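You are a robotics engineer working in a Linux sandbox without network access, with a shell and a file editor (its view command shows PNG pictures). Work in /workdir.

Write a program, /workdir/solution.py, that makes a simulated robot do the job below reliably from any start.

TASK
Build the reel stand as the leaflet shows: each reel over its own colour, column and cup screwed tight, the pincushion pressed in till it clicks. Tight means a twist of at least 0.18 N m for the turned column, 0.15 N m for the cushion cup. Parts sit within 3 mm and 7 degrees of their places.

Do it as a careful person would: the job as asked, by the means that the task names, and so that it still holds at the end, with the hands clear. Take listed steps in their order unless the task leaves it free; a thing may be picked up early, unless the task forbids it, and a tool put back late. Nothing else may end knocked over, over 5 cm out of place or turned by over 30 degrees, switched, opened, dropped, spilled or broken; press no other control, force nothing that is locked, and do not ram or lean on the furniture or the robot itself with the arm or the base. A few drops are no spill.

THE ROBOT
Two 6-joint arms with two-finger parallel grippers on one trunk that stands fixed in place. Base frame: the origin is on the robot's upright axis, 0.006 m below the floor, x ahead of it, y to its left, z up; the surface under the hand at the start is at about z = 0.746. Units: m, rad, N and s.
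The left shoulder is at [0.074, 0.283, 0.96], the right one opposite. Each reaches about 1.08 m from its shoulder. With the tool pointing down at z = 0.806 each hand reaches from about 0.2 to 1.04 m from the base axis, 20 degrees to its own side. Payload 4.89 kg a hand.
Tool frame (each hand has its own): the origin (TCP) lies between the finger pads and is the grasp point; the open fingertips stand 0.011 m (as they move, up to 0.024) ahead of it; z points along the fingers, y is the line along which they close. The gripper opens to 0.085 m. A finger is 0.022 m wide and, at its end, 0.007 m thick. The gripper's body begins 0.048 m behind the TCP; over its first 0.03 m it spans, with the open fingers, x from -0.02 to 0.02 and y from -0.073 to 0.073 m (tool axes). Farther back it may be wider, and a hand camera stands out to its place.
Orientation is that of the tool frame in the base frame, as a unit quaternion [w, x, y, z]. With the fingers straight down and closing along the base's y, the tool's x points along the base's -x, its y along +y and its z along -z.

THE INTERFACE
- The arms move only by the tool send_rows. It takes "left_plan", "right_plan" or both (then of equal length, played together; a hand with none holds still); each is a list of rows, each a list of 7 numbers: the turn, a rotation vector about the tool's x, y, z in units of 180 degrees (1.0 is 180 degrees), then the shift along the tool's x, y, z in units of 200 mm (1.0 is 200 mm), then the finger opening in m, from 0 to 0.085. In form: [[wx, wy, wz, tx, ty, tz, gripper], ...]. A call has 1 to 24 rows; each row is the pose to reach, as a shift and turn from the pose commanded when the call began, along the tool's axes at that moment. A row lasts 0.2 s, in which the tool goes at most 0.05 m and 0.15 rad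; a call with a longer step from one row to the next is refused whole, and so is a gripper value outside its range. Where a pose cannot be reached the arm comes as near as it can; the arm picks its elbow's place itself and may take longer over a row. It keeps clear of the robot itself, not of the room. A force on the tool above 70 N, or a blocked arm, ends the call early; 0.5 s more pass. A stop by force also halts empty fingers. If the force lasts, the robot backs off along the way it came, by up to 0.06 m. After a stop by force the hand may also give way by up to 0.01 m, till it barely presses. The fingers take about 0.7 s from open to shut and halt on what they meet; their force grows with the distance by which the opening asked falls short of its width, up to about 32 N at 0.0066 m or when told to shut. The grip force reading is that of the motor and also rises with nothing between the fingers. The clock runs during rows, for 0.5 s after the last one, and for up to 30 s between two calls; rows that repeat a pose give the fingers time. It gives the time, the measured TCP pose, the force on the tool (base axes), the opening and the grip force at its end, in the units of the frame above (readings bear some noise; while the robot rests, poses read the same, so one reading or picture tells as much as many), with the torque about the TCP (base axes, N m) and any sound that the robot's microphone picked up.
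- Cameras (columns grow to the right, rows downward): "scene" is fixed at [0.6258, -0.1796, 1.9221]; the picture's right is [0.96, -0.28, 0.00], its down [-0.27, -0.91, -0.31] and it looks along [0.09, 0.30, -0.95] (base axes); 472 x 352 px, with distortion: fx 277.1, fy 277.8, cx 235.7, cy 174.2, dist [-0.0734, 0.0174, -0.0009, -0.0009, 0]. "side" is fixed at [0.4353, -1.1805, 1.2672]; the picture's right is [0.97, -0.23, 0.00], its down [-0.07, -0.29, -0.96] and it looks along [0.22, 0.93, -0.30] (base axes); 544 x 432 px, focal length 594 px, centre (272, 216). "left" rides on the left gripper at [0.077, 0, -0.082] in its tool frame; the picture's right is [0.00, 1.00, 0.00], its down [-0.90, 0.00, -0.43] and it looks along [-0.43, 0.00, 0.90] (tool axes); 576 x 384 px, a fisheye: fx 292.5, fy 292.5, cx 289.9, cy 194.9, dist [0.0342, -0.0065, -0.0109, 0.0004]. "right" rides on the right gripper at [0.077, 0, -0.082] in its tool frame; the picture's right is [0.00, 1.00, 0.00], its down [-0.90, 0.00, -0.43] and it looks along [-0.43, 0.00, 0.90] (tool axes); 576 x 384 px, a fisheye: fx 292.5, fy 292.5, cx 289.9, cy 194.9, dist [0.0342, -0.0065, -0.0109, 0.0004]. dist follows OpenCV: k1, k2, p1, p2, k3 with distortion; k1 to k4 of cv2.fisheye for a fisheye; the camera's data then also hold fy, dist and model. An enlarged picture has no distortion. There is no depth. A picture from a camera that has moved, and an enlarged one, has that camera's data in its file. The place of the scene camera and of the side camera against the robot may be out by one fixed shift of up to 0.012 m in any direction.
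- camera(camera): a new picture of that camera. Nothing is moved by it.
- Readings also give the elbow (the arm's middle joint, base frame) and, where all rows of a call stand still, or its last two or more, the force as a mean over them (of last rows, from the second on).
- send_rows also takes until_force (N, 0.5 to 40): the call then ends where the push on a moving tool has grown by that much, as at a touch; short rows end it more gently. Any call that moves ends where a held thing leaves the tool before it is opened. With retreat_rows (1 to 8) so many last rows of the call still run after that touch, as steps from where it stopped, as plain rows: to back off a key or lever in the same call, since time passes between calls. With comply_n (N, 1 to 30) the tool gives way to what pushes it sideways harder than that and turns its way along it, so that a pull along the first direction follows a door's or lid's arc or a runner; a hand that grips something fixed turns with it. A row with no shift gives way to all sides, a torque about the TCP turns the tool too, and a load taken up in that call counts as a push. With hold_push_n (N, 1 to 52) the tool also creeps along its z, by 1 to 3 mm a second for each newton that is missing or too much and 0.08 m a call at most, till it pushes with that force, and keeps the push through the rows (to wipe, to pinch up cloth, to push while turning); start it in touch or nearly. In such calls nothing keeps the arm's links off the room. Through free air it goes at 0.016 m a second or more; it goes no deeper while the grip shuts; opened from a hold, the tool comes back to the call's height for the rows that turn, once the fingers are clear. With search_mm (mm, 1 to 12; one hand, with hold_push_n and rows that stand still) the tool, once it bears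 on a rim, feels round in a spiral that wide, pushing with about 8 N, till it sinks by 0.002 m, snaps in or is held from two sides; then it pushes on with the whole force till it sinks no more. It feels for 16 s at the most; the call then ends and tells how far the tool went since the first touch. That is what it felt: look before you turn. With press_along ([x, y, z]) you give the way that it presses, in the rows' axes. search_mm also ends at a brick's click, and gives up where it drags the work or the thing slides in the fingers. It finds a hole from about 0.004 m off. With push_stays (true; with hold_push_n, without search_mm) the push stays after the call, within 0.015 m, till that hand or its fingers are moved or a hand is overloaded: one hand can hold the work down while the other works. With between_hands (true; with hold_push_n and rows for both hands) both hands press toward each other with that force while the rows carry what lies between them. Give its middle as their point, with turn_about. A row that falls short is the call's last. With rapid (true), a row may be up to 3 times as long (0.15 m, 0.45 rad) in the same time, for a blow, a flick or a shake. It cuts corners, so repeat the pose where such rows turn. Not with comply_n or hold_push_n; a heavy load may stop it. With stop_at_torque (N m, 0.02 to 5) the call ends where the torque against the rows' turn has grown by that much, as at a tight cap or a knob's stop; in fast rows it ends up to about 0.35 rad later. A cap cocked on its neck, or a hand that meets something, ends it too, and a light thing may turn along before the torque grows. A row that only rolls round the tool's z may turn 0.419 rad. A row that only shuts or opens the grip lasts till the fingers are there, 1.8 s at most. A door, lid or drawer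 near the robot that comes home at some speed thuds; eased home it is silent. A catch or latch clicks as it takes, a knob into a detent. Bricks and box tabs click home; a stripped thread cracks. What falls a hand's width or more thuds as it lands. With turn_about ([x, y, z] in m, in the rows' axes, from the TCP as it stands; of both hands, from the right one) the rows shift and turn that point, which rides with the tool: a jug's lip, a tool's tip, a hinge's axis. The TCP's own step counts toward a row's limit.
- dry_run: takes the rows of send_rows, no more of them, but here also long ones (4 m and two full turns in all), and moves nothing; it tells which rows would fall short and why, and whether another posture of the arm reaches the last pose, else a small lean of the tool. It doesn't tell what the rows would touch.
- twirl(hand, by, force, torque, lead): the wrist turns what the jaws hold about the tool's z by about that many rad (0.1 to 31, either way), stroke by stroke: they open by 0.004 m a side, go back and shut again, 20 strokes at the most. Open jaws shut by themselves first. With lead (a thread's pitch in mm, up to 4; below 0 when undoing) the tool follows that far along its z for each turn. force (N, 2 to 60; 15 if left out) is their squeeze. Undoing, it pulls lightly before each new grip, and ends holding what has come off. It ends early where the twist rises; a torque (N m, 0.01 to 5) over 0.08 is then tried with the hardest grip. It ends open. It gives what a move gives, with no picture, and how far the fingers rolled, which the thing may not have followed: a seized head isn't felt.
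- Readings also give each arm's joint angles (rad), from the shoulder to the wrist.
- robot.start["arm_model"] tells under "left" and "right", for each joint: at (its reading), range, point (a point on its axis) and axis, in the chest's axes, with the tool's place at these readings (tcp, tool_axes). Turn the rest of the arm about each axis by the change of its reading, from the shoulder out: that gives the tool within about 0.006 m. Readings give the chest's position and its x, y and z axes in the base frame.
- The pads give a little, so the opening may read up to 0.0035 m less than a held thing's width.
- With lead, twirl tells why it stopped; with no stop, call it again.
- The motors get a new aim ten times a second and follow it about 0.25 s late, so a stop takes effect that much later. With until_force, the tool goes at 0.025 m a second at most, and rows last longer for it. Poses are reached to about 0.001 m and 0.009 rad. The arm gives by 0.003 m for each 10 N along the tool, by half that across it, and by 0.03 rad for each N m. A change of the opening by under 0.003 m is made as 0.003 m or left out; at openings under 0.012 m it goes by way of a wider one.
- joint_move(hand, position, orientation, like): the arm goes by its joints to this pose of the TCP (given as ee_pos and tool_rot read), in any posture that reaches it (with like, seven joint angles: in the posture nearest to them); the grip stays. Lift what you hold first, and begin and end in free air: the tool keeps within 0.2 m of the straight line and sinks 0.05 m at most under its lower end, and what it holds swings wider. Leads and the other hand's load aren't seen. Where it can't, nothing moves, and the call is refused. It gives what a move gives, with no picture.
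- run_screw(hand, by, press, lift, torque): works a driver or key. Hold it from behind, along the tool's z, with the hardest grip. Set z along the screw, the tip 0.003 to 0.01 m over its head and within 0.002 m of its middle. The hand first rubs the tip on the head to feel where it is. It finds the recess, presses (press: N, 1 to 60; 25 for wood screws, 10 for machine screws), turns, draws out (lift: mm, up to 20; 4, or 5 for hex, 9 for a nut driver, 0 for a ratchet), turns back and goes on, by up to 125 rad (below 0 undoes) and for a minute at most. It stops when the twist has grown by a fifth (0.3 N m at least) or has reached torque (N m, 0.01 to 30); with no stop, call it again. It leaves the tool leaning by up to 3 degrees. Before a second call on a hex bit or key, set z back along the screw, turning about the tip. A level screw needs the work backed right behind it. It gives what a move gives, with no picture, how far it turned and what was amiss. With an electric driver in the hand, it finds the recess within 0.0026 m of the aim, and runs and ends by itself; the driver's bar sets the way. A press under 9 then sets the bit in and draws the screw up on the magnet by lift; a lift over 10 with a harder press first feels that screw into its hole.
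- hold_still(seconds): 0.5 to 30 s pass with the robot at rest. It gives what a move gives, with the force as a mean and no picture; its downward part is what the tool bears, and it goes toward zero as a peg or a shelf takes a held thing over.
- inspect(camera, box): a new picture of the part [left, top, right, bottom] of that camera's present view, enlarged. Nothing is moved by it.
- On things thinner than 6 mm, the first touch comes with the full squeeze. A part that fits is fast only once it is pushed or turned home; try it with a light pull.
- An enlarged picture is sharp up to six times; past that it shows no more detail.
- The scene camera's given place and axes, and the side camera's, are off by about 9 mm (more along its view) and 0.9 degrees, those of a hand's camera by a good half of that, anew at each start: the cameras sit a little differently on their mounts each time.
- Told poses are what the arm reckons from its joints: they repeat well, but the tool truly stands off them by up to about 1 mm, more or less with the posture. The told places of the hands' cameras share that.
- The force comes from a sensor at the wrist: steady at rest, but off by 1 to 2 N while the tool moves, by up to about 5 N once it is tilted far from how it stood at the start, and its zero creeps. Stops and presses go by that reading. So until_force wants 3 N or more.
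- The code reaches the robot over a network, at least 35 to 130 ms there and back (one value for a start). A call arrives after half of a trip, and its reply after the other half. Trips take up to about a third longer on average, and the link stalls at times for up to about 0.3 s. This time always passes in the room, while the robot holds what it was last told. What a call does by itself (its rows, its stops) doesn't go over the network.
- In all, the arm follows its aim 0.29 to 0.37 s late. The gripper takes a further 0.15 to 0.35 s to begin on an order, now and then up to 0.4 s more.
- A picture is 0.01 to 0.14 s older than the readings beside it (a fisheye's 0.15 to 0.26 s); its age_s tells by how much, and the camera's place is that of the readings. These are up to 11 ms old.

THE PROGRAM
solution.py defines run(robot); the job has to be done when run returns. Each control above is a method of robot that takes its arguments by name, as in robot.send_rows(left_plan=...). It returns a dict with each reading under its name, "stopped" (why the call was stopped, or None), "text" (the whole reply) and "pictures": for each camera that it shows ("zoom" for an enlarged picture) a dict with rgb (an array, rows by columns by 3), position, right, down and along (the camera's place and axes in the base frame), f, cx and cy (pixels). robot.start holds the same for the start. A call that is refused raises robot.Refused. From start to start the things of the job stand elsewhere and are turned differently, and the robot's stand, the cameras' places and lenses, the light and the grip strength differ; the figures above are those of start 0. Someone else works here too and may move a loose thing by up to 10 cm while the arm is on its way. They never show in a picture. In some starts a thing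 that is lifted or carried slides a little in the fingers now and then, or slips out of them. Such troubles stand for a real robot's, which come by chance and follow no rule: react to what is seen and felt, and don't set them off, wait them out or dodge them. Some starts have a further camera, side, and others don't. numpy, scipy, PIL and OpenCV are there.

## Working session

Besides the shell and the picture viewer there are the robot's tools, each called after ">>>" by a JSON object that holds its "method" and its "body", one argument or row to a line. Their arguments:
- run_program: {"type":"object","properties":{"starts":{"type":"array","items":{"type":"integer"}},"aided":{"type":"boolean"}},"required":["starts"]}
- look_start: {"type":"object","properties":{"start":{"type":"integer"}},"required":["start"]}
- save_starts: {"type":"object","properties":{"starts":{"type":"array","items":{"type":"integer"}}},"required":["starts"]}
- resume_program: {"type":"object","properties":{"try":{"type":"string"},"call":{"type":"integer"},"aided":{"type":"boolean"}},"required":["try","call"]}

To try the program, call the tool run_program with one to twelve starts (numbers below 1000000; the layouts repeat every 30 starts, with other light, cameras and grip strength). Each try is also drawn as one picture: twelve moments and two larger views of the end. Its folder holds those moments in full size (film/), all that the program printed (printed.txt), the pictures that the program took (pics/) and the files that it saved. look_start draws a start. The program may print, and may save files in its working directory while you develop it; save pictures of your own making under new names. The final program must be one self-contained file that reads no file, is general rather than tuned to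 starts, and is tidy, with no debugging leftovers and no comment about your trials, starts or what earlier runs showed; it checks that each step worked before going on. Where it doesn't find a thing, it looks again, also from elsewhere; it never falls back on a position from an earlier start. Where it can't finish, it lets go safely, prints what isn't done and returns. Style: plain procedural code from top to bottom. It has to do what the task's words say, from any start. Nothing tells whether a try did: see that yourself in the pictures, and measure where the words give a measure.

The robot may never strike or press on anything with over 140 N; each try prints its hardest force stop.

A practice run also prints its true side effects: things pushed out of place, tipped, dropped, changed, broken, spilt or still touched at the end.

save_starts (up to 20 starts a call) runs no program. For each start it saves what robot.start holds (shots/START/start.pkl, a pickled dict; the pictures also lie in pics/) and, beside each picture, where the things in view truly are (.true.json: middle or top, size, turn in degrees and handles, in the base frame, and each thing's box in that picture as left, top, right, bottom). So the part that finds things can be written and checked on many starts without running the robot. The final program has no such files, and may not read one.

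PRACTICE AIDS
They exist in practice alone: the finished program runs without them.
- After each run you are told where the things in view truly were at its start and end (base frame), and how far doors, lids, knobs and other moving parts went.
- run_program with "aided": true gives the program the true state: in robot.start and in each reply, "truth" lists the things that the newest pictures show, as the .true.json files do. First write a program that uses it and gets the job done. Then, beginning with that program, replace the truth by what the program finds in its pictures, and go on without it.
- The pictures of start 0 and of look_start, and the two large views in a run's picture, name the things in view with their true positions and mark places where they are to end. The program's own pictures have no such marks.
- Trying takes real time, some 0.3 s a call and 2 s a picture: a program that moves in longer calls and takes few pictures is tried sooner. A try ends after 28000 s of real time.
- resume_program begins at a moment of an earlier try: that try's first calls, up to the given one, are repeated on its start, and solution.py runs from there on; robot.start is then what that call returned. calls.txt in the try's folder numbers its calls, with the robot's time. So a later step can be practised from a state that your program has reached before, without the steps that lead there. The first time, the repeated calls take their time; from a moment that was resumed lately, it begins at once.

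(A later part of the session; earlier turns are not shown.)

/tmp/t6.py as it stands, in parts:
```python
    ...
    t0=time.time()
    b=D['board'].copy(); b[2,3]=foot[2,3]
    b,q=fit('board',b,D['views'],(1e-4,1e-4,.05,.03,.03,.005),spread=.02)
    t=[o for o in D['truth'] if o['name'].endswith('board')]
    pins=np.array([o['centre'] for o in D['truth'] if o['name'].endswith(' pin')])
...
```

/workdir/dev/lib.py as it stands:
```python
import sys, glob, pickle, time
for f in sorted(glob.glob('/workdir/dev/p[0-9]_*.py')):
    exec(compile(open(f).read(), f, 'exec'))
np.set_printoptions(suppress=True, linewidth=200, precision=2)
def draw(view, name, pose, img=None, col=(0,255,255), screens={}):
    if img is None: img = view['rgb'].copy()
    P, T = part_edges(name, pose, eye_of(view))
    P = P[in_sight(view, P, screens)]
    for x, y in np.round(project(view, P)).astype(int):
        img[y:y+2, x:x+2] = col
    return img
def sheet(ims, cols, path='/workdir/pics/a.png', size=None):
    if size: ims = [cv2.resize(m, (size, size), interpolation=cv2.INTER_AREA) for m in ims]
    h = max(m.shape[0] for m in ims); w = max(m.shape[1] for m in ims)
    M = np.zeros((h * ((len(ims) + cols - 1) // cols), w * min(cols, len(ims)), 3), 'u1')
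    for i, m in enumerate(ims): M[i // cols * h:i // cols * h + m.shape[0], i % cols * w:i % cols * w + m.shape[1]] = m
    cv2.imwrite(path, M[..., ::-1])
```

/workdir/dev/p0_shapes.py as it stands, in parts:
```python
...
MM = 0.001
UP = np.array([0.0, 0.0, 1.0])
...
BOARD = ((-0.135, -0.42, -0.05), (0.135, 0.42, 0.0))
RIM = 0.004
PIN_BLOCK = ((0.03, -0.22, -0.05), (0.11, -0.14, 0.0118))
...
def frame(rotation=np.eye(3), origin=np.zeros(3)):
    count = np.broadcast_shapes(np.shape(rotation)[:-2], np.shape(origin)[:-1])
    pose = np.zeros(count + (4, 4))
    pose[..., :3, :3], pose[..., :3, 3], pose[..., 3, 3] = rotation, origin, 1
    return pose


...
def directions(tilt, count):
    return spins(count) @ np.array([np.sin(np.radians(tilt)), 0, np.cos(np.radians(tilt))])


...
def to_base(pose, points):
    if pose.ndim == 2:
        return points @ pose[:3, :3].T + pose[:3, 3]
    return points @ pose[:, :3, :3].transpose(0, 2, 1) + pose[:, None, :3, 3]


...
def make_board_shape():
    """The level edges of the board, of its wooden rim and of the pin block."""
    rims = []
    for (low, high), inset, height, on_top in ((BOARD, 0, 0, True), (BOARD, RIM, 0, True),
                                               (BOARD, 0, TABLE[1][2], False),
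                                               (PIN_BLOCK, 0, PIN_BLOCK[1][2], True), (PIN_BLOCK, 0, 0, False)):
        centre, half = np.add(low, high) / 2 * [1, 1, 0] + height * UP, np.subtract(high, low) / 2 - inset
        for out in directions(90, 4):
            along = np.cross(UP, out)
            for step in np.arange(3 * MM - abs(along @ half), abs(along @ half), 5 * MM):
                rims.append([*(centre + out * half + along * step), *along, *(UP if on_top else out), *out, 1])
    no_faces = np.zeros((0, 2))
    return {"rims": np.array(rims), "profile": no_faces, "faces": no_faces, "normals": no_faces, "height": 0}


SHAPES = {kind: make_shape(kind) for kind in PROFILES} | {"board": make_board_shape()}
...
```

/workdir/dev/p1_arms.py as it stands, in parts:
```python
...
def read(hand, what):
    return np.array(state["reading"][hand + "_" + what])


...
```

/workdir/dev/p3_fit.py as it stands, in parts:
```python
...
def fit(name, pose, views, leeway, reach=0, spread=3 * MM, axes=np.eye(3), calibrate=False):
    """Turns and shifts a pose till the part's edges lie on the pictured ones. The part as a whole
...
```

View /workdir/pics/a.png

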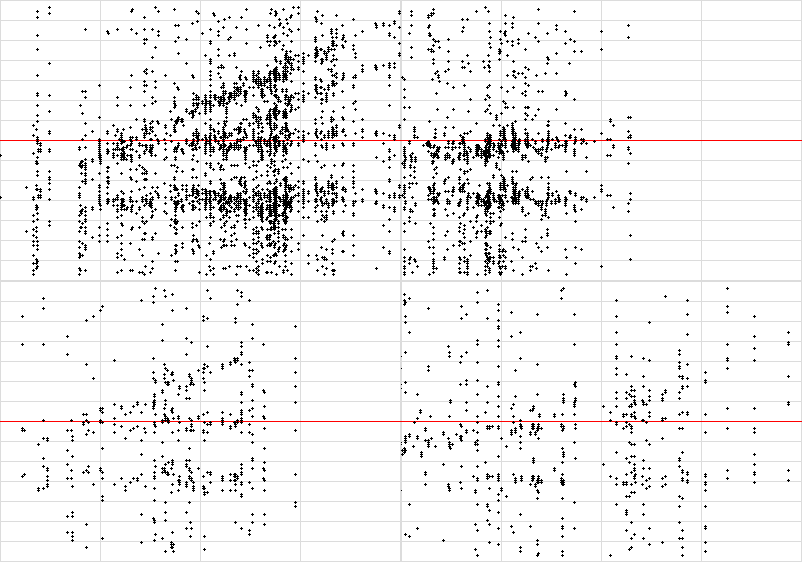

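```bash
cd /workdir && python3 - <<'EOF'
s=open('dev/p0_shapes.py').read()
a=s.index("    for (low, high), inset, height, on_top"); b=s.index("    no_faces =")
s=s[:a]+'''    for (low, high), inset in ((BOARD, 0.3 * MM), (BOARD, RIM), (PIN_BLOCK, 0)):
        centre, half = np.add(low, high) / 2, np.subtract(high, low) / 2
        for out in directions(90, 4):
            along = np.cross(UP, out)
            for step in np.arange(RIM - abs(along @ half), abs(along @ half) - RIM, 4 * MM):
                rims.append([*(centre + (out + UP) * half - out * inset + along * step), *along, *UP, *UP, 1])
'''+s[b:]
s=s.replace("RIM = 0.004","RIM = 0.006").replace("The level edges of the board","The top edges of the board")
open('dev/p0_shapes.py','w').write(s)
s=open('/tmp/t6.py').read()
a=s.index("    b=D['board'].copy()"); b=s.index("    t=[o for")
s=s[:a]+'''    R=[]
    for dz in (0,.01):
        b=D['board'].copy(); b[2,3]=to_base(foot,SHAPES['foot']['hull'])[:,2].min()+dz
        LW=(1e-6,1e-6,.05,.03,.03,1e-5)
        b,q=fit('board',b,D['views'],LW,spread=.02)
        R+=[fit('board',b@frame(origin=np.array([x,y,0])*MM),D['views'],LW,spread=.002)+((dz,x,y),) for x in (-6,0,6) for y in (-12,-6,0,6,12)]
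    R.sort(key=lambda r:-r[1].mean()); b,q,k=R[0]; print([(r[2],round(float(r[1].mean()),2)) for r in R if r is R[0] or np.linalg.norm(r[0][:3,3]-b[:3,3])>.002][:4],max(r[1].mean() for r in R if r[2][0]!=k[0]).round(2))
'''+s[b:]
open('/tmp/t6.py','w').write(s)
EOF
python3 /tmp/t6.py
```

```text
[((0, 0, 0), 0.66), ((0, 0, 6), 0.61), ((0, 0, -6), 0.57), ((0, 0, 12), 0.55)] 0.53
015_start120 6.9 [-9.17 -7.48  6.6 ] [-0.32  0.02 -1.4 ] [  70.38 -180.1    28.4 ] 0.66
[((0, 0, 0), 0.61), ((0.01, 0, 0), 0.57), ((0, 0, -6), 0.54), ((0, 0, 6), 0.53)] 0.57
015_start122 6.8 [-13.91   7.42   4.44] [ 1.43 -1.82 -0.56] [  68.2  -178.23   28.56] 0.61
[((0.01, 0, 0), 0.65), ((0.01, 0, 6), 0.6), ((0.01, 0, -6), 0.6), ((0, 0, 0), 0.56)] 0.56
015_start123 7.1 [ 16.84 -11.34   0.21] [-0.67  0.02 -0.79] [  70.51 -180.56   28.79] 0.65
[((0, 0, 0), 0.69), ((0, 0, 6), 0.61), ((0, 0, -6), 0.59), ((0.01, 0, 0), 0.59)] 0.59
015_start125 7.4 [ 1.14  5.38 -7.42] [ 0.28 -0.84 -1.42] [  69.11 -179.92   29.42] 0.69
[((0, 0, 0), 0.58), ((0.01, 0, 0), 0.54), ((0, 0, -6), 0.53), ((0.01, 0, -6), 0.52)] 0.54
015_start126 7.0 [13.89  1.15 -0.47] [-0.88  0.79 -1.47] [  70.37 -180.61   29.47] 0.58
[((0, 0, 0), 0.8), ((0.01, 0, 0), 0.71), ((0, 0, -6), 0.7), ((0.01, 0, -6), 0.69)] 0.71
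015_start129 7.2 [14.52 30.68 -2.34] [-0.28  0.29 -1.34] [  70.49 -179.85   29.34] 0.8
[((0, 0, 0), 0.71), ((0, 0, 6), 0.65), ((0, 0, -6), 0.64), ((0.01, 0, 0), 0.61)] 0.61
015_start133 7.1 [-15.15  -2.92   2.52] [ 0.75 -0.3  -0.48] [  69.32 -180.12   28.48] 0.71
[((0, 0, 0), 0.64), ((0, 0, -6), 0.58), ((0, 0, 6), 0.56), ((0.01, 0, 0), 0.53)] 0.53
015_start135 6.9 [ 7.76  7.13 -3.53] [-0.65  0.84 -0.53] [  70.32 -180.91   28.53] 0.64
[((0, 0, 6), 0.57), ((0, 0, 0), 0.57), ((0, 0, 12), 0.52), ((0, 0, -6), 0.52)] 0.5
015_start139 6.8 [11.74 -4.63  4.09] [ 1.07  6.11 -1.91] [  69.85 -186.8    28.91] 0.57
[((0, 0, 0), 0.54), ((0.01, 0, 0), 0.5), ((0, 0, -6), 0.5), ((0.01, 0, -6), 0.47)] 0.5
015_start143 6.7 [ -1.95  17.3  -11.43] [-0.28  1.11 -1.43] [  69.89 -180.96   29.43] 0.54
[((0, 0, 0), 0.76), ((0, 0, 6), 0.69), ((0, 0, -6), 0.66), ((0.01, 0, 0), 0.61)] 0.61
015_start146 7.0 [  2.83  -9.56 -10.17] [-0.24 -0.06 -1.17] [  70.44 -180.01   28.17] 0.76
[((0.01, 0, 12), 0.7), ((0.01, 0, 6), 0.59), ((0, 0, 6), 0.58), ((0, 0, 0), 0.56)] 0.58
015_start149 7.2 [24.74 29.75 -3.18] [ 0.55  0.35 -1.18] [  69.29 -180.54   29.18] 0.7
(0, 129, (-1, 0)) 3695 [-0.1   0.06  0.27]
(0, 129, (1, 0)) 3434 [-0.04  0.28  0.6 ]
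(0, 135, (-1, 0)) 4108 [-0.29 -0.01  0.28]
(0, 135, (1, 0)) 4882 [-0.53 -0.19  0.13]
(0, 414, (0, -1)) 1323 [-0.14  0.21  0.44]
(0, 414, (0, 1)) 986 [-0.18  0.13  0.41]
(0, 420, (0, -1)) 1831 [-0.57 -0.24  0.05]
(0, 420, (0, 1)) 1045 [-0.05  0.14  0.35]
(12, -140, (0, 1)) 594 [-0.34 -0.12  0.03]
(12, -30, (-1, 0)) 725 [-0.42 -0.23  0.44]
(12, 110, (1, 0)) 361 [-0.07  0.34  0.7 ]
(12, 220, (0, -1)) 408 [0.09 0.41 0.63]
```

```bash
cd /workdir && ls . dev runs | head -150 && wc dev/*.py
```

```text
.:
dev
log.txt
pics
runs
shots
show.py
show2.py
solution.py
start0

dev:
base0.py
embed.py
fake.py
geo0.py
hough.py
lib.py
mont.py
p0_shapes.py
p1_arms.py
p2_pictures.py
p3_fit.py
p4_search.py
prof.py
prof_init.py
truth.py
x_exp.py
x_proxy.py
x_survey.py

runs:
003_start0
004_start0
005_start8
006_start8
007_start19
007_start2
008_start13
008_start15
008_start26
008_start28
008_start29
008_start31
008_start33
008_start5
008_start6
008_start9
009_start8
010_start8
011_start8
012_start8
013_start8
014_start8
015_start120
015_start122
015_start123
015_start125
015_start126
015_start129
015_start133
015_start135
015_start139
015_start143
015_start146
015_start149
   62   513  3127 dev/base0.py
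    4    25   306 dev/embed.py
   18   135  1058 dev/fake.py
   79   156  4499 dev/geo0.py
   26    60  1713 dev/hough.py
   17   132   966 dev/lib.py
   13    44   585 dev/mont.py
  277  1713 12403 dev/p0_shapes.py
  178  1126  8677 dev/p1_arms.py
  136   824  6979 dev/p2_pictures.py
   66   550  3962 dev/p3_fit.py
  137   957  7639 dev/p4_search.py
   82   295  4847 dev/prof.py
   11    15   958 dev/prof_init.py
    8    31   363 dev/truth.py
   76   532  4495 dev/x_exp.py
   36   287  2324 dev/x_proxy.py
   20   101   986 dev/x_survey.py
 1246  7496 65887 total
```

```bash
cd /workdir && cat dev/p0_shapes.py dev/p1_arms.py
```

```text
"""Builds the reel stand: foot, washer, tier, column, pins, reels, dish, cup, pincushion.

Every part is a turned shape. Its pose is found by fitting that shape's edges to enlarged
pictures of the hand cameras. Poses are 4 x 4 matrices in the base frame; a part's frame has
its origin in the middle of its underside and z along its axis.
"""
import functools

import cv2
import numpy as np
from numpy.lib.stride_tricks import sliding_window_view
from scipy.spatial.transform import Rotation

MM = 0.001
UP = np.array([0.0, 0.0, 1.0])
SIDE = {"left": 1, "right": -1}
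COLOURS = ("blue", "green", "yellow", "red")
PINS = ("first pin", "second pin", "third pin", "fourth pin")
REELS = tuple(colour + " reel" for colour in COLOURS)
PARTS = ("foot", "washer", "tier", "column") + PINS + REELS + ("dish", "cup", "pincushion")

# Half sections as (radius, height) in mm, and the material of each face between two corners:
# iron, brass, wood, cream, thread, velvet, or "-" where the colour tells nothing.
PROFILES = {
    "foot": ([(0, 0), (55.6, 0), (55.6, 6.3), (54, 8.7), (43.8, 12), (26.6, 16.2), (21.9, 22),
              (3.8, 22), (3.8, 69.3), (3, 71), (0, 71)], "iiiiiiibbb"),
    "washer": ([(4.5, 1), (5.4, 0), (15.9, 0), (16.9, 1), (16.9, 8), (15.9, 9), (5.4, 9),
                (4.5, 8), (4.5, 1)], "bbbbbbb-"),
    "tier": ([(4.4, 0), (72.6, 0), (75.6, 3), (75.6, 10), (72.6, 13), (18.9, 13), (15, 16),
              (15, 27), (13.9, 28), (5.3, 28), (4.4, 27), (4.4, 0)], "wwwwwwwww--"),
    "column": ([(0, 0), (13.9, 0), (13.9, 12), (8.9, 17), (13.4, 28), (13.4, 42), (8.9, 54),
                (12.9, 60), (12.9, 66), (2.9, 66), (2.9, 78.6), (2, 80), (0, 80)], "wwwwwwwwwbbb"),
    "pin": ([(0, 0), (2, 0), (2.9, 1.2), (2.9, 10), (6.4, 10), (6.4, 12), (2.9, 12), (2.9, 50.5),
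             (1.4, 54), (0, 54)], "bbbbbbbbb"),
    "reel": ([(3.5, 1.3), (5.2, 0), (12.4, 0), (14.5, 0), (15, 3), (14.1, 3.8), (14.1, 30.2),
              (15, 31), (14.5, 34), (12.4, 34), (5.2, 34), (3.5, 32.7), (3.5, 1.3)], "ctcc-t-cctc-"),
    "dish": ([(3.5, 0), (25.4, 0), (27.9, 3), (27.9, 13), (25.3, 13), (24.4, 5), (4.4, 5),
              (3.5, 4), (3.5, 0)], "bbbbbbb-"),
    "cup": ([(0, 0), (11.9, 0), (11.9, 15), (20.9, 24), (20.9, 36), (17.4, 36), (16.4, 35),
             (16.4, 27), (0, 27)], "wwwwwwww"),
    "pincushion": ([(0, 0), (14.7, 0), (15.9, 1.3), (15.9, 11), (21.4, 13.3), (23, 18.7),
                    (22.9, 24.5), (18.9, 31.4), (10, 35), (0, 36)], "cccvvvvvv"),
}
SMOOTH_CORNERS = {"column": (4, 5), "pincushion": (4, 5, 6, 7, 8)}
SAME_BOTH_WAYS_UP = ("washer", "reel")
# Angles in degrees between a part's axis and the vertical at which it may be found resting.
RESTING_TILTS = {
    "foot": (0, 10), "washer": (0, 20, 34), "tier": (0,), "column": (0, 91), "pin": (0, 95),
    "reel": (0, 20, 90), "dish": (0, 14, 180), "cup": (0, 20, 70, 180),
    "pincushion": (0, 20, 69, 150, 180),
}
SPOTS = 51.7 * MM * np.array([[1, 0, 0], [0, 1, 0], [-1, 0, 0], [0, -1, 0]]) + 13 * MM * UP

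# Boxes as (low corner, high corner) in the board's frame: origin in the middle of its top,
# x across it away from the robot.
BOARD = ((-0.135, -0.42, -0.05), (0.135, 0.42, 0.0))
RIM = 0.006
PIN_BLOCK = ((0.03, -0.22, -0.05), (0.11, -0.14, 0.0118))
TABLE = ((-0.24, -0.6, -0.8), (0.6, 0.6, -0.01))
KEEP_OUT = (((0.22, -0.6, -0.1), (0.6, 0.3, 0.05)), ((0.32, 0.1, -0.1), (0.7, 0.7, 0.4)),
            ((0.01, 0.62, -0.8), (1.5, 1.5, 1.5)), ((-2.0, 0.96, -0.8), (2.0, 2.0, 1.5)))
ROUGH_BOARD_HEIGHT = 0.752

LOOSE = (0.1, 0.1, 0.1, 0.01, 0.01, 0.004)
TOOL_LENGTH = 0.242
CLEAR_VIEW = np.array([-0.28, 0.0, 0.96])

state = {}


# ---------------------------------------------------------------- geometry

def unit(v):
    return v / np.maximum(np.linalg.norm(v, axis=-1, keepdims=True), 1e-12)


def dot(a, b):
    return (a * b).sum(-1)


def angle_between(a, b):
    return np.degrees(np.arccos(np.clip(dot(a, b), -1, 1)))


def frame(rotation=np.eye(3), origin=np.zeros(3)):
    count = np.broadcast_shapes(np.shape(rotation)[:-2], np.shape(origin)[:-1])
    pose = np.zeros(count + (4, 4))
    pose[..., :3, :3], pose[..., :3, 3], pose[..., 3, 3] = rotation, origin, 1
    return pose


def turn(vector):
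    vector = np.asarray(vector, float)
    return Rotation.from_rotvec(vector.reshape(-1, 3)).as_matrix().reshape(vector.shape + (3,))


def turn_vector(rotation):
    return Rotation.from_matrix(rotation).as_rotvec()


def spins(count):
    return turn(np.outer(np.arange(count) * 2 * np.pi / count, UP))


def tip_over(start, end):
    """The shortest rotation that takes one direction to another."""
    axis = unit(np.cross(start, end) + [1e-9, 0, 0])
    return turn(axis * np.radians(angle_between(start, end))[..., None])


def directions(tilt, count):
    return spins(count) @ np.array([np.sin(np.radians(tilt)), 0, np.cos(np.radians(tilt))])


def shifted(pose, shift):
    return frame(pose[..., :3, :3], pose[..., :3, 3] + shift)


def to_base(pose, points):
    if pose.ndim == 2:
        return points @ pose[:3, :3].T + pose[:3, 3]
    return points @ pose[:, :3, :3].transpose(0, 2, 1) + pose[:, None, :3, 3]


def to_local(pose, points):
    return (points - pose[:3, 3]) @ pose[:3, :3]


def box_distance(box, points):
    outside = np.maximum(box[0] - points, points - box[1])
    return np.linalg.norm(np.maximum(outside, 0), axis=-1) + np.minimum(outside.max(-1), 0)


def box_hides(box, points, eye):
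    crossings = (np.array(box)[:, None] - points) / (eye - points + 1e-12)
    enter, leave = crossings.min(0).max(-1), crossings.max(0).min(-1)
    return (enter < leave) & (leave > 0.005)


# ---------------------------------------------------------------- the parts' shapes

def circle(radius, height, count):
    outward = directions(90, count)
    return outward * radius + height * UP, outward


def make_shape(kind):
    """Edge circles, surface samples, a bounding point set and a distance map of one part."""
    profile, materials = np.array(PROFILES[kind][0]) * MM, PROFILES[kind][1]
    faces = np.diff(profile, axis=0)
    normals = unit(np.c_[faces[:, 1], -faces[:, 0]])
    rims, skin, skin_materials = [], [], []
    for i in range(1, len(profile) - 1):
        points, out = circle(*profile[i], int(16 + 1800 * profile[i, 0]))
        before, after = (out * n[0] + UP * n[1] for n in normals[i - 1:i + 1])
        sharp = np.full(len(points), i not in SMOOTH_CORNERS.get(kind, ()))
        rims.append(np.c_[points, np.cross(UP, out), before, after, sharp])
    for spot in SPOTS if kind == "tier" else ():
        for radius, depth in ((19.3, 0), (9, 0), (3.2, 1)):
            points, out = circle(radius * MM, -depth * MM, int(16 + 1.8 * radius))
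            rims.append(np.c_[points + spot, np.cross(UP, out), [[*UP, *UP, 1]] * len(points)])
    height, radius = profile[:, 1].max(), profile[:, 0].max()
    gap = max(radius / 8, 1.5 * MM)
    for corner, face, normal, material in zip(profile, faces, normals, materials):
        rings = int(np.linalg.norm(face) / gap + 0.5) if material != "-" else 0
        for r, z in corner + np.outer(np.arange(rings) + 0.5, face) / max(rings, 1):
            points, out = circle(r, z, int(3 + 4 * r / gap))
            skin.append(np.c_[points, out * normal[0] + UP * normal[1]])
            skin_materials += material * len(points)
    corners = profile[cv2.convexHull(profile.astype("f4"), returnPoints=False).ravel()]
    hull = np.vstack([circle(r, z, int(6 + 300 * r))[0] for r, z in corners if r > 0])
    section = np.ones((1200, 800), "u1")
    cv2.fillPoly(section, [np.round(profile * 4000 + [0, 400]).astype("i4")], 0)
    distance = cv2.distanceTransform(section, cv2.DIST_L2, 0) / 4000
    return {"profile": profile, "faces": faces, "normals": normals, "rims": np.vstack(rims),
            "skin": np.vstack(skin), "materials": np.array(skin_materials), "hull": hull,
            "distance": distance, "height": height, "radius": radius,
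            "size": np.linalg.norm(profile - [0, height / 2], axis=1).max()}


def make_board_shape():
    """The top edges of the board, of its wooden rim and of the pin block."""
    rims = []
    for (low, high), inset in ((BOARD, 0.3 * MM), (BOARD, RIM), (PIN_BLOCK, 0)):
        centre, half = np.add(low, high) / 2, np.subtract(high, low) / 2
        for out in directions(90, 4):
            along = np.cross(UP, out)
            for step in np.arange(RIM - abs(along @ half), abs(along @ half) - RIM, 4 * MM):
                rims.append([*(centre + (out + UP) * half - out * inset + along * step), *along, *UP, *UP, 1])
    no_faces = np.zeros((0, 2))
    return {"rims": np.array(rims), "profile": no_faces, "faces": no_faces, "normals": no_faces, "height": 0}


SHAPES = {kind: make_shape(kind) for kind in PROFILES} | {"board": make_board_shape()}


def kind_of(name):
    return name.split()[-1]


def shape_of(name):
    return SHAPES[kind_of(name)]


def middle(name, pose):
    return pose[..., :3, 3] + pose[..., :3, 2] * shape_of(name)["height"] / 2


def pose_about(name, rotation, centre):
    return frame(rotation, centre - rotation[..., 2] * shape_of(name)["height"] / 2)


def tilt_of(pose):
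    return angle_between(pose[..., :3, 2], UP)


def part_distance(name, pose, points):
    local = to_local(pose, points) * 4000
    column = np.minimum(np.hypot(local[..., 0], local[..., 1]) + 0.5, 799).astype(int)
    return shape_of(name)["distance"][np.clip(local[..., 2] + 400.5, 0, 1199).astype(int), column]


def part_hides(name, pose, points, eye):
    """Which of the points' lines of sight run through one of the part's conical faces."""
    shape = shape_of(name)
    points, corner, face = to_local(pose, points), shape["profile"][:-1].T, shape["faces"].T
    sight = unit(to_local(pose, eye) - points)
    nr, nz = shape["normals"].T
    k, m = nr * corner[0] + nz * (corner[1] - points[:, 2:]), nz * sight[:, 2:]
    ss, ps, pp = (dot(a[:, :2], b[:, :2])[:, None]
                  for a, b in ((sight, sight), (points, sight), (points, points)))
    a, b, c = nr ** 2 * ss - m * m + 1e-15, nr ** 2 * ps + k * m, nr ** 2 * pp - k * k
    root = np.sqrt(np.maximum(b * b - a * c, 0))
    t = np.stack([root - b, -root - b]) / a
    r = np.sqrt(np.maximum(pp + 2 * ps * t + ss * t * t, 0)) - corner[0]
    z = points[:, 2:] + t * sight[:, 2:] - corner[1]
    along = (r * face[0] + z * face[1]) / (face ** 2).sum(0)
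    return ((t > 0.3 * MM) & (along >= 0) & (along <= 1) & (abs(r * nr + z * nz) < 1e-6)).any((0, 2))


def part_edges(name, pose, eye):
    """Points and tangents of the creases and the silhouette that show from the eye."""
    shape, local_eye = shape_of(name), to_local(pose, eye)
    rims = shape["rims"]
    before, after = (dot(rims[:, i:i + 3], local_eye - rims[:, :3]) > 0 for i in (6, 9))
    edges = [rims[np.where(rims[:, 12] > 0, before | after, before != after), :6]]
    span, bearing = np.hypot(*local_eye[:2]), np.arctan2(local_eye[1], local_eye[0])
    for corner, face, (nr, nz) in zip(shape["profile"], shape["faces"], shape["normals"]):
        graze = nr * corner[0] - nz * (local_eye[2] - corner[1])
        count = int(np.hypot(*face) / (1.2 * MM))
        if count and abs(graze) < abs(nr * span):
            section = corner + np.outer((np.arange(count) + 0.5) / count, face)
            for angle in bearing + np.arccos(graze / (nr * span)) * np.array([-1, 1]):
                plane = np.array([[np.cos(angle), np.sin(angle), 0], UP])
                edges.append(np.hstack([section @ plane, np.tile(unit(face @ plane), (count, 1))]))
    edges = np.vstack(edges)
    points, tangents = to_base(pose, edges[:, :3]), edges[:, 3:] @ pose[:3, :3].T
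    shown = ~part_hides(name, pose, points, eye)
    return points[shown], tangents[shown]


def ground_height(points):
    board = state["board"]
    local = to_local(board, points)[..., :2]
    tops = [np.where(((local > low[:2]) & (local < high[:2])).all(-1), high[2], TABLE[1][2])
            for low, high in (BOARD, PIN_BLOCK)]
    return board[2, 3] + np.maximum(*tops)


def resting(name, pose):
    """The pose raised or lowered till the part touches what is under it."""
    hull = to_base(pose, shape_of(name)["hull"])
    if kind_of(name) == "pin" and tilt_of(pose) < 20:
        return shifted(pose, (state["board"][2, 3] + 2 * MM - pose[2, 3]) * UP)
    return shifted(pose, (ground_height(hull) - hull[:, 2]).max() * UP)


# ---------------------------------------------------------------- the arms

def command(tool, **arguments):
    state["reading"] = getattr(state["robot"], tool)(**arguments)
    return state["reading"]


def read(hand, what):
    return np.array(state["reading"][hand + "_" + what])


def tool_pose(hand):
    w, x, y, z = read(hand, "tool_rot")
    return frame(Rotation.from_quat([x, y, z, w]).as_matrix(), read(hand, "ee_pos"))


def fingertip(opening):
    """How far the fingertips stand ahead of the TCP; they swing on links of 57 mm."""
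    return np.sqrt(0.057 ** 2 - (opening / 2 - 0.0061) ** 2) - 0.0338


def hand_spheres(opening):
    """The gripper and its camera as spheres (x, y, z, radius) in the tool frame."""
    half, tip = opening / 2 / MM, fingertip(opening) / MM
    finger = [(x, half + 3.5, tip - z, 3.5) for x in (-7.5, 0, 7.5) for z in (3.5, 13, 24)]
    finger += [(x, half + y, tip - 0.5, 0.5) for x in (-10.5, 10.5) for y in (0.5, 6.5)]
    finger += [(x, half + 8, tip - z, 7) for x in (-4, 4) for z in (13, 23, 33)]
    finger += [(x, half + 8, tip - 45, 8) for x in (-12, 12)]
    finger += [(0, half + 21, tip - 52, 14), (0, half / 2 + 41, tip / 2 - 66, 14), (0, 57, -80, 16),
               (0, 12, -68, 20)]
    body = [(0, 0, -105, 41), (0, 0, -145, 44), (0, 0, -185, 48), (83, 0, -96, 23),
            (55, 0, -112, 13), (-50, 0, -85, 18), (-50, 0, -105, 18)]
    return np.vstack([finger, np.multiply(finger, (1, -1, 1, 1)), body]) * MM


def arm_layout(hand, poses):
    """The arm's posture at these tool poses: its links as spheres, the wrist's roll, the direction
    from which the roll counts, and the room left (m) before the arm is stretched or folded."""
    side, along = SIDE[hand], poses[:, :3, 2]
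    shoulder = np.array([0.06, 0.42 * side, 0.96])
    wrist = poses[:, :3, 3] - TOOL_LENGTH * along
    x, y, _ = (wrist - shoulder).T
    heading = np.arctan2(y, x) + side * np.arcsin(np.minimum(0.134 / np.hypot(x, y), 1))
    ahead = np.c_[np.cos(heading), np.sin(heading), 0 * heading]
    across = np.cross(UP, ahead)
    back = unit(np.cross(across, along))
    bend = wrist + 0.1 * back
    forward, rise = dot(bend - shoulder, ahead), (bend - shoulder)[:, 2]
    span = np.hypot(forward, rise)
    slope = np.arctan2(rise, forward) + np.arccos(np.minimum((0.0285 + span ** 2) / (0.85 * span), 1))
    elbow = shoulder + 0.425 * (ahead * np.cos(slope)[:, None] + UP * np.sin(slope)[:, None])
    forearm_end = bend + 0.127 * side * across
    centres = [wrist, bend, forearm_end, elbow - 0.13 * side * across]
    centres += [forearm_end + (elbow - forearm_end) * k / 5 for k in range(1, 6)]
    radii = np.tile([0.066, 0.064, 0.064, 0.08, 0.05, 0.05, 0.05, 0.05, 0.07], (len(poses), 1))
    roll = np.arctan2(dot(np.cross(back, poses[:, :3, 0]), along), dot(back, poses[:, :3, 0]))
    room = np.min([0.808 - span, span - 0.19, wrist[:, 0] - 0.25, 0.2 * (2.9 - abs(roll)),
                   0.3 * (0.92 - abs(dot(along, across)))], axis=0)
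    return np.dstack([np.stack(centres, 1), radii]), roll, back, room


def sphere_clearance(spheres, ignore=()):
    """For each row of spheres, the least distance to the room and the parts."""
    centres, radii = spheres[..., :3], spheres[..., 3]
    distance = np.full(radii.shape, 0.2)
    if "board" in state:
        local = to_local(state["board"], centres)
        for box in (BOARD, PIN_BLOCK, TABLE) + KEEP_OUT:
            distance = np.minimum(distance, box_distance(box, local))
    for name, pose in state["things"].items():
        offset = centres - middle(name, pose)
        near = dot(offset, offset) < (shape_of(name)["size"] + radii + 0.03) ** 2
        if name not in ignore and near.any():
            distance[near] = np.minimum(distance[near], part_distance(name, pose, centres[near]))
    return (distance - radii).min(-1)


def placed_spheres(poses, spheres):
    return np.dstack([to_base(poses, spheres[:, :3]), np.tile(spheres[:, 3], (len(poses), 1))])


def gap_between(spheres, others):
    offsets = spheres[:, :, None, :3] - others[:, None, :, :3]
    return (np.sqrt(dot(offsets, offsets)) - spheres[:, :, None, 3] - others[:, None, :, 3]).min((1, 2))


def clearance(hand, poses, opening, ignore=(), load=np.zeros((0, 3))):
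    """The free distance round the hand, its load and its arm at each pose; -1 where out of reach."""
    arm, _, _, room = arm_layout(hand, poses)
    free = np.full(len(poses), -1.0)
    reached = room > 0
    if reached.any():
        spheres = np.vstack([np.c_[load, np.zeros(len(load))], hand_spheres(opening)])
        gripper, arm = placed_spheres(poses[reached], spheres), arm[reached]
        free[reached] = np.min([sphere_clearance(gripper, ignore), sphere_clearance(arm) - 0.01,
                                gap_between(gripper[:, -7:], arm[:, [2, 4, 5, 6]])], axis=0)
    return free


def route(hand, goal):
    """The lowest free path from the tool's pose to the goal: up, across and down again."""
    ends = np.array([tool_pose(hand), goal])
    share = np.linspace(0, 1, 41)[:, None]
    weights = np.hstack([1 - share, share])
    along = unit(weights @ ends[:, :3, 2])
    points = weights @ (ends[:, :3, 3] - TOOL_LENGTH * ends[:, :3, 2]) + TOOL_LENGTH * along
    points[:, 2] = weights @ ends[:, 2, 3]
    roll = weights @ arm_layout(hand, ends)[1][:, None]
    back = arm_layout(hand, frame(tip_over(UP, along), points))[2]
    x_axis = back * np.cos(roll) + np.cross(along, back) * np.sin(roll)
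    direct = frame(np.dstack([x_axis, np.cross(along, x_axis), along]), points)
    name, hold = state["held"].get(hand, (None, None))
    load = to_base(hold, shape_of(name)["hull"]) if name else np.zeros((0, 3))
    at_ends = np.maximum(clearance(hand, ends, state["opening"][hand], [name], load), -0.1)
    for level in np.arange(points[:, 2].min(), points[:, 2].max() + 0.26, 0.02):
        lifts = np.maximum(level - points[:, 2:], 0) * UP
        path = np.concatenate([shifted(ends[0], lifts[0] * share[:-1:4]), shifted(direct, lifts),
                               shifted(ends[1], lifts[-1] * share[-5::-4])])
        from_ends = np.linalg.norm(path[:, None, :3, 3] - ends[:, :3, 3], axis=-1)
        wanted = np.minimum((at_ends - 0.002 + 0.05 * from_ends).min(1), 0.012)
        if (clearance(hand, path, state["opening"][hand], [name], load) >= wanted)[1:].all():
            return path
    return None


def send(hand, poses, **options):
    """Sends tool poses as rows, counted from the pose that the tool has now."""
    start = tool_pose(hand)
    for first in range(0, len(poses), 24):
        steps = np.linalg.inv(start) @ np.array(poses[first:first + 24])
        rows = np.c_[turn_vector(steps[:, :3, :3]) / np.pi, steps[:, :3, 3] / 0.2,
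                     np.full(len(steps), state["opening"][hand])]
        stopped = command("send_rows", **{hand + "_plan": rows.tolist()}, **options)["stopped"]
        if stopped:
            return stopped
        start = start @ steps[-1]
    return None


def follow(hand, path, step=0.045, **options):
    """Runs along a path, easing in and out, and settles. Gives the reason if it was stopped."""
    turns = turn_vector(path[:-1, :3, :3].transpose(0, 2, 1) @ path[1:, :3, :3])
    shifts = np.diff(path[:, :3, 3], axis=0)
    spans = np.maximum(np.linalg.norm(turns, axis=1) / 0.14, np.linalg.norm(shifts, axis=1) / step) + 1e-6
    marks = np.r_[0, np.cumsum(spans)]
    pace = np.r_[0.4, np.ones(max(int(np.ceil(marks[-1] - 1.15)), 0)), 0.55, 0.2, 0]
    reached = np.cumsum(pace) / pace.sum() * marks[-1]
    leg = np.minimum(np.searchsorted(marks, reached) - 1, len(spans) - 1)
    share = ((reached - marks[leg]) / spans[leg])[:, None]
    return send(hand, frame(path[leg, :3, :3] @ turn(turns[leg] * share),
                            path[leg, :3, 3] + shifts[leg] * share), **options)


def go_straight(hand, goal, step=0.02, **options):
    return follow(hand, np.array([tool_pose(hand), goal]), step, **options)


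def set_fingers(hand, opening):
    if opening != state["opening"][hand]:
        state["opening"][hand] = float(opening)
        send(hand, [tool_pose(hand)] * 4)


def park_pose(hand):
    return frame(np.diag([-1.0, 1.0, -1.0]), np.array([0.36, 0.44 * SIDE[hand], 1.06]))


def travel(hand, goal):
    """Moves through free air, with the other arm parked. Tells whether the tool got there."""
    if state["working"] not in (None, hand):
        travel(state["working"], park_pose(state["working"]))
    state["working"] = hand
    path = route(hand, goal)
    if path is None or follow(hand, path):
        return False
    return np.linalg.norm(tool_pose(hand)[:3, 3] - goal[:3, 3]) < 0.004
```

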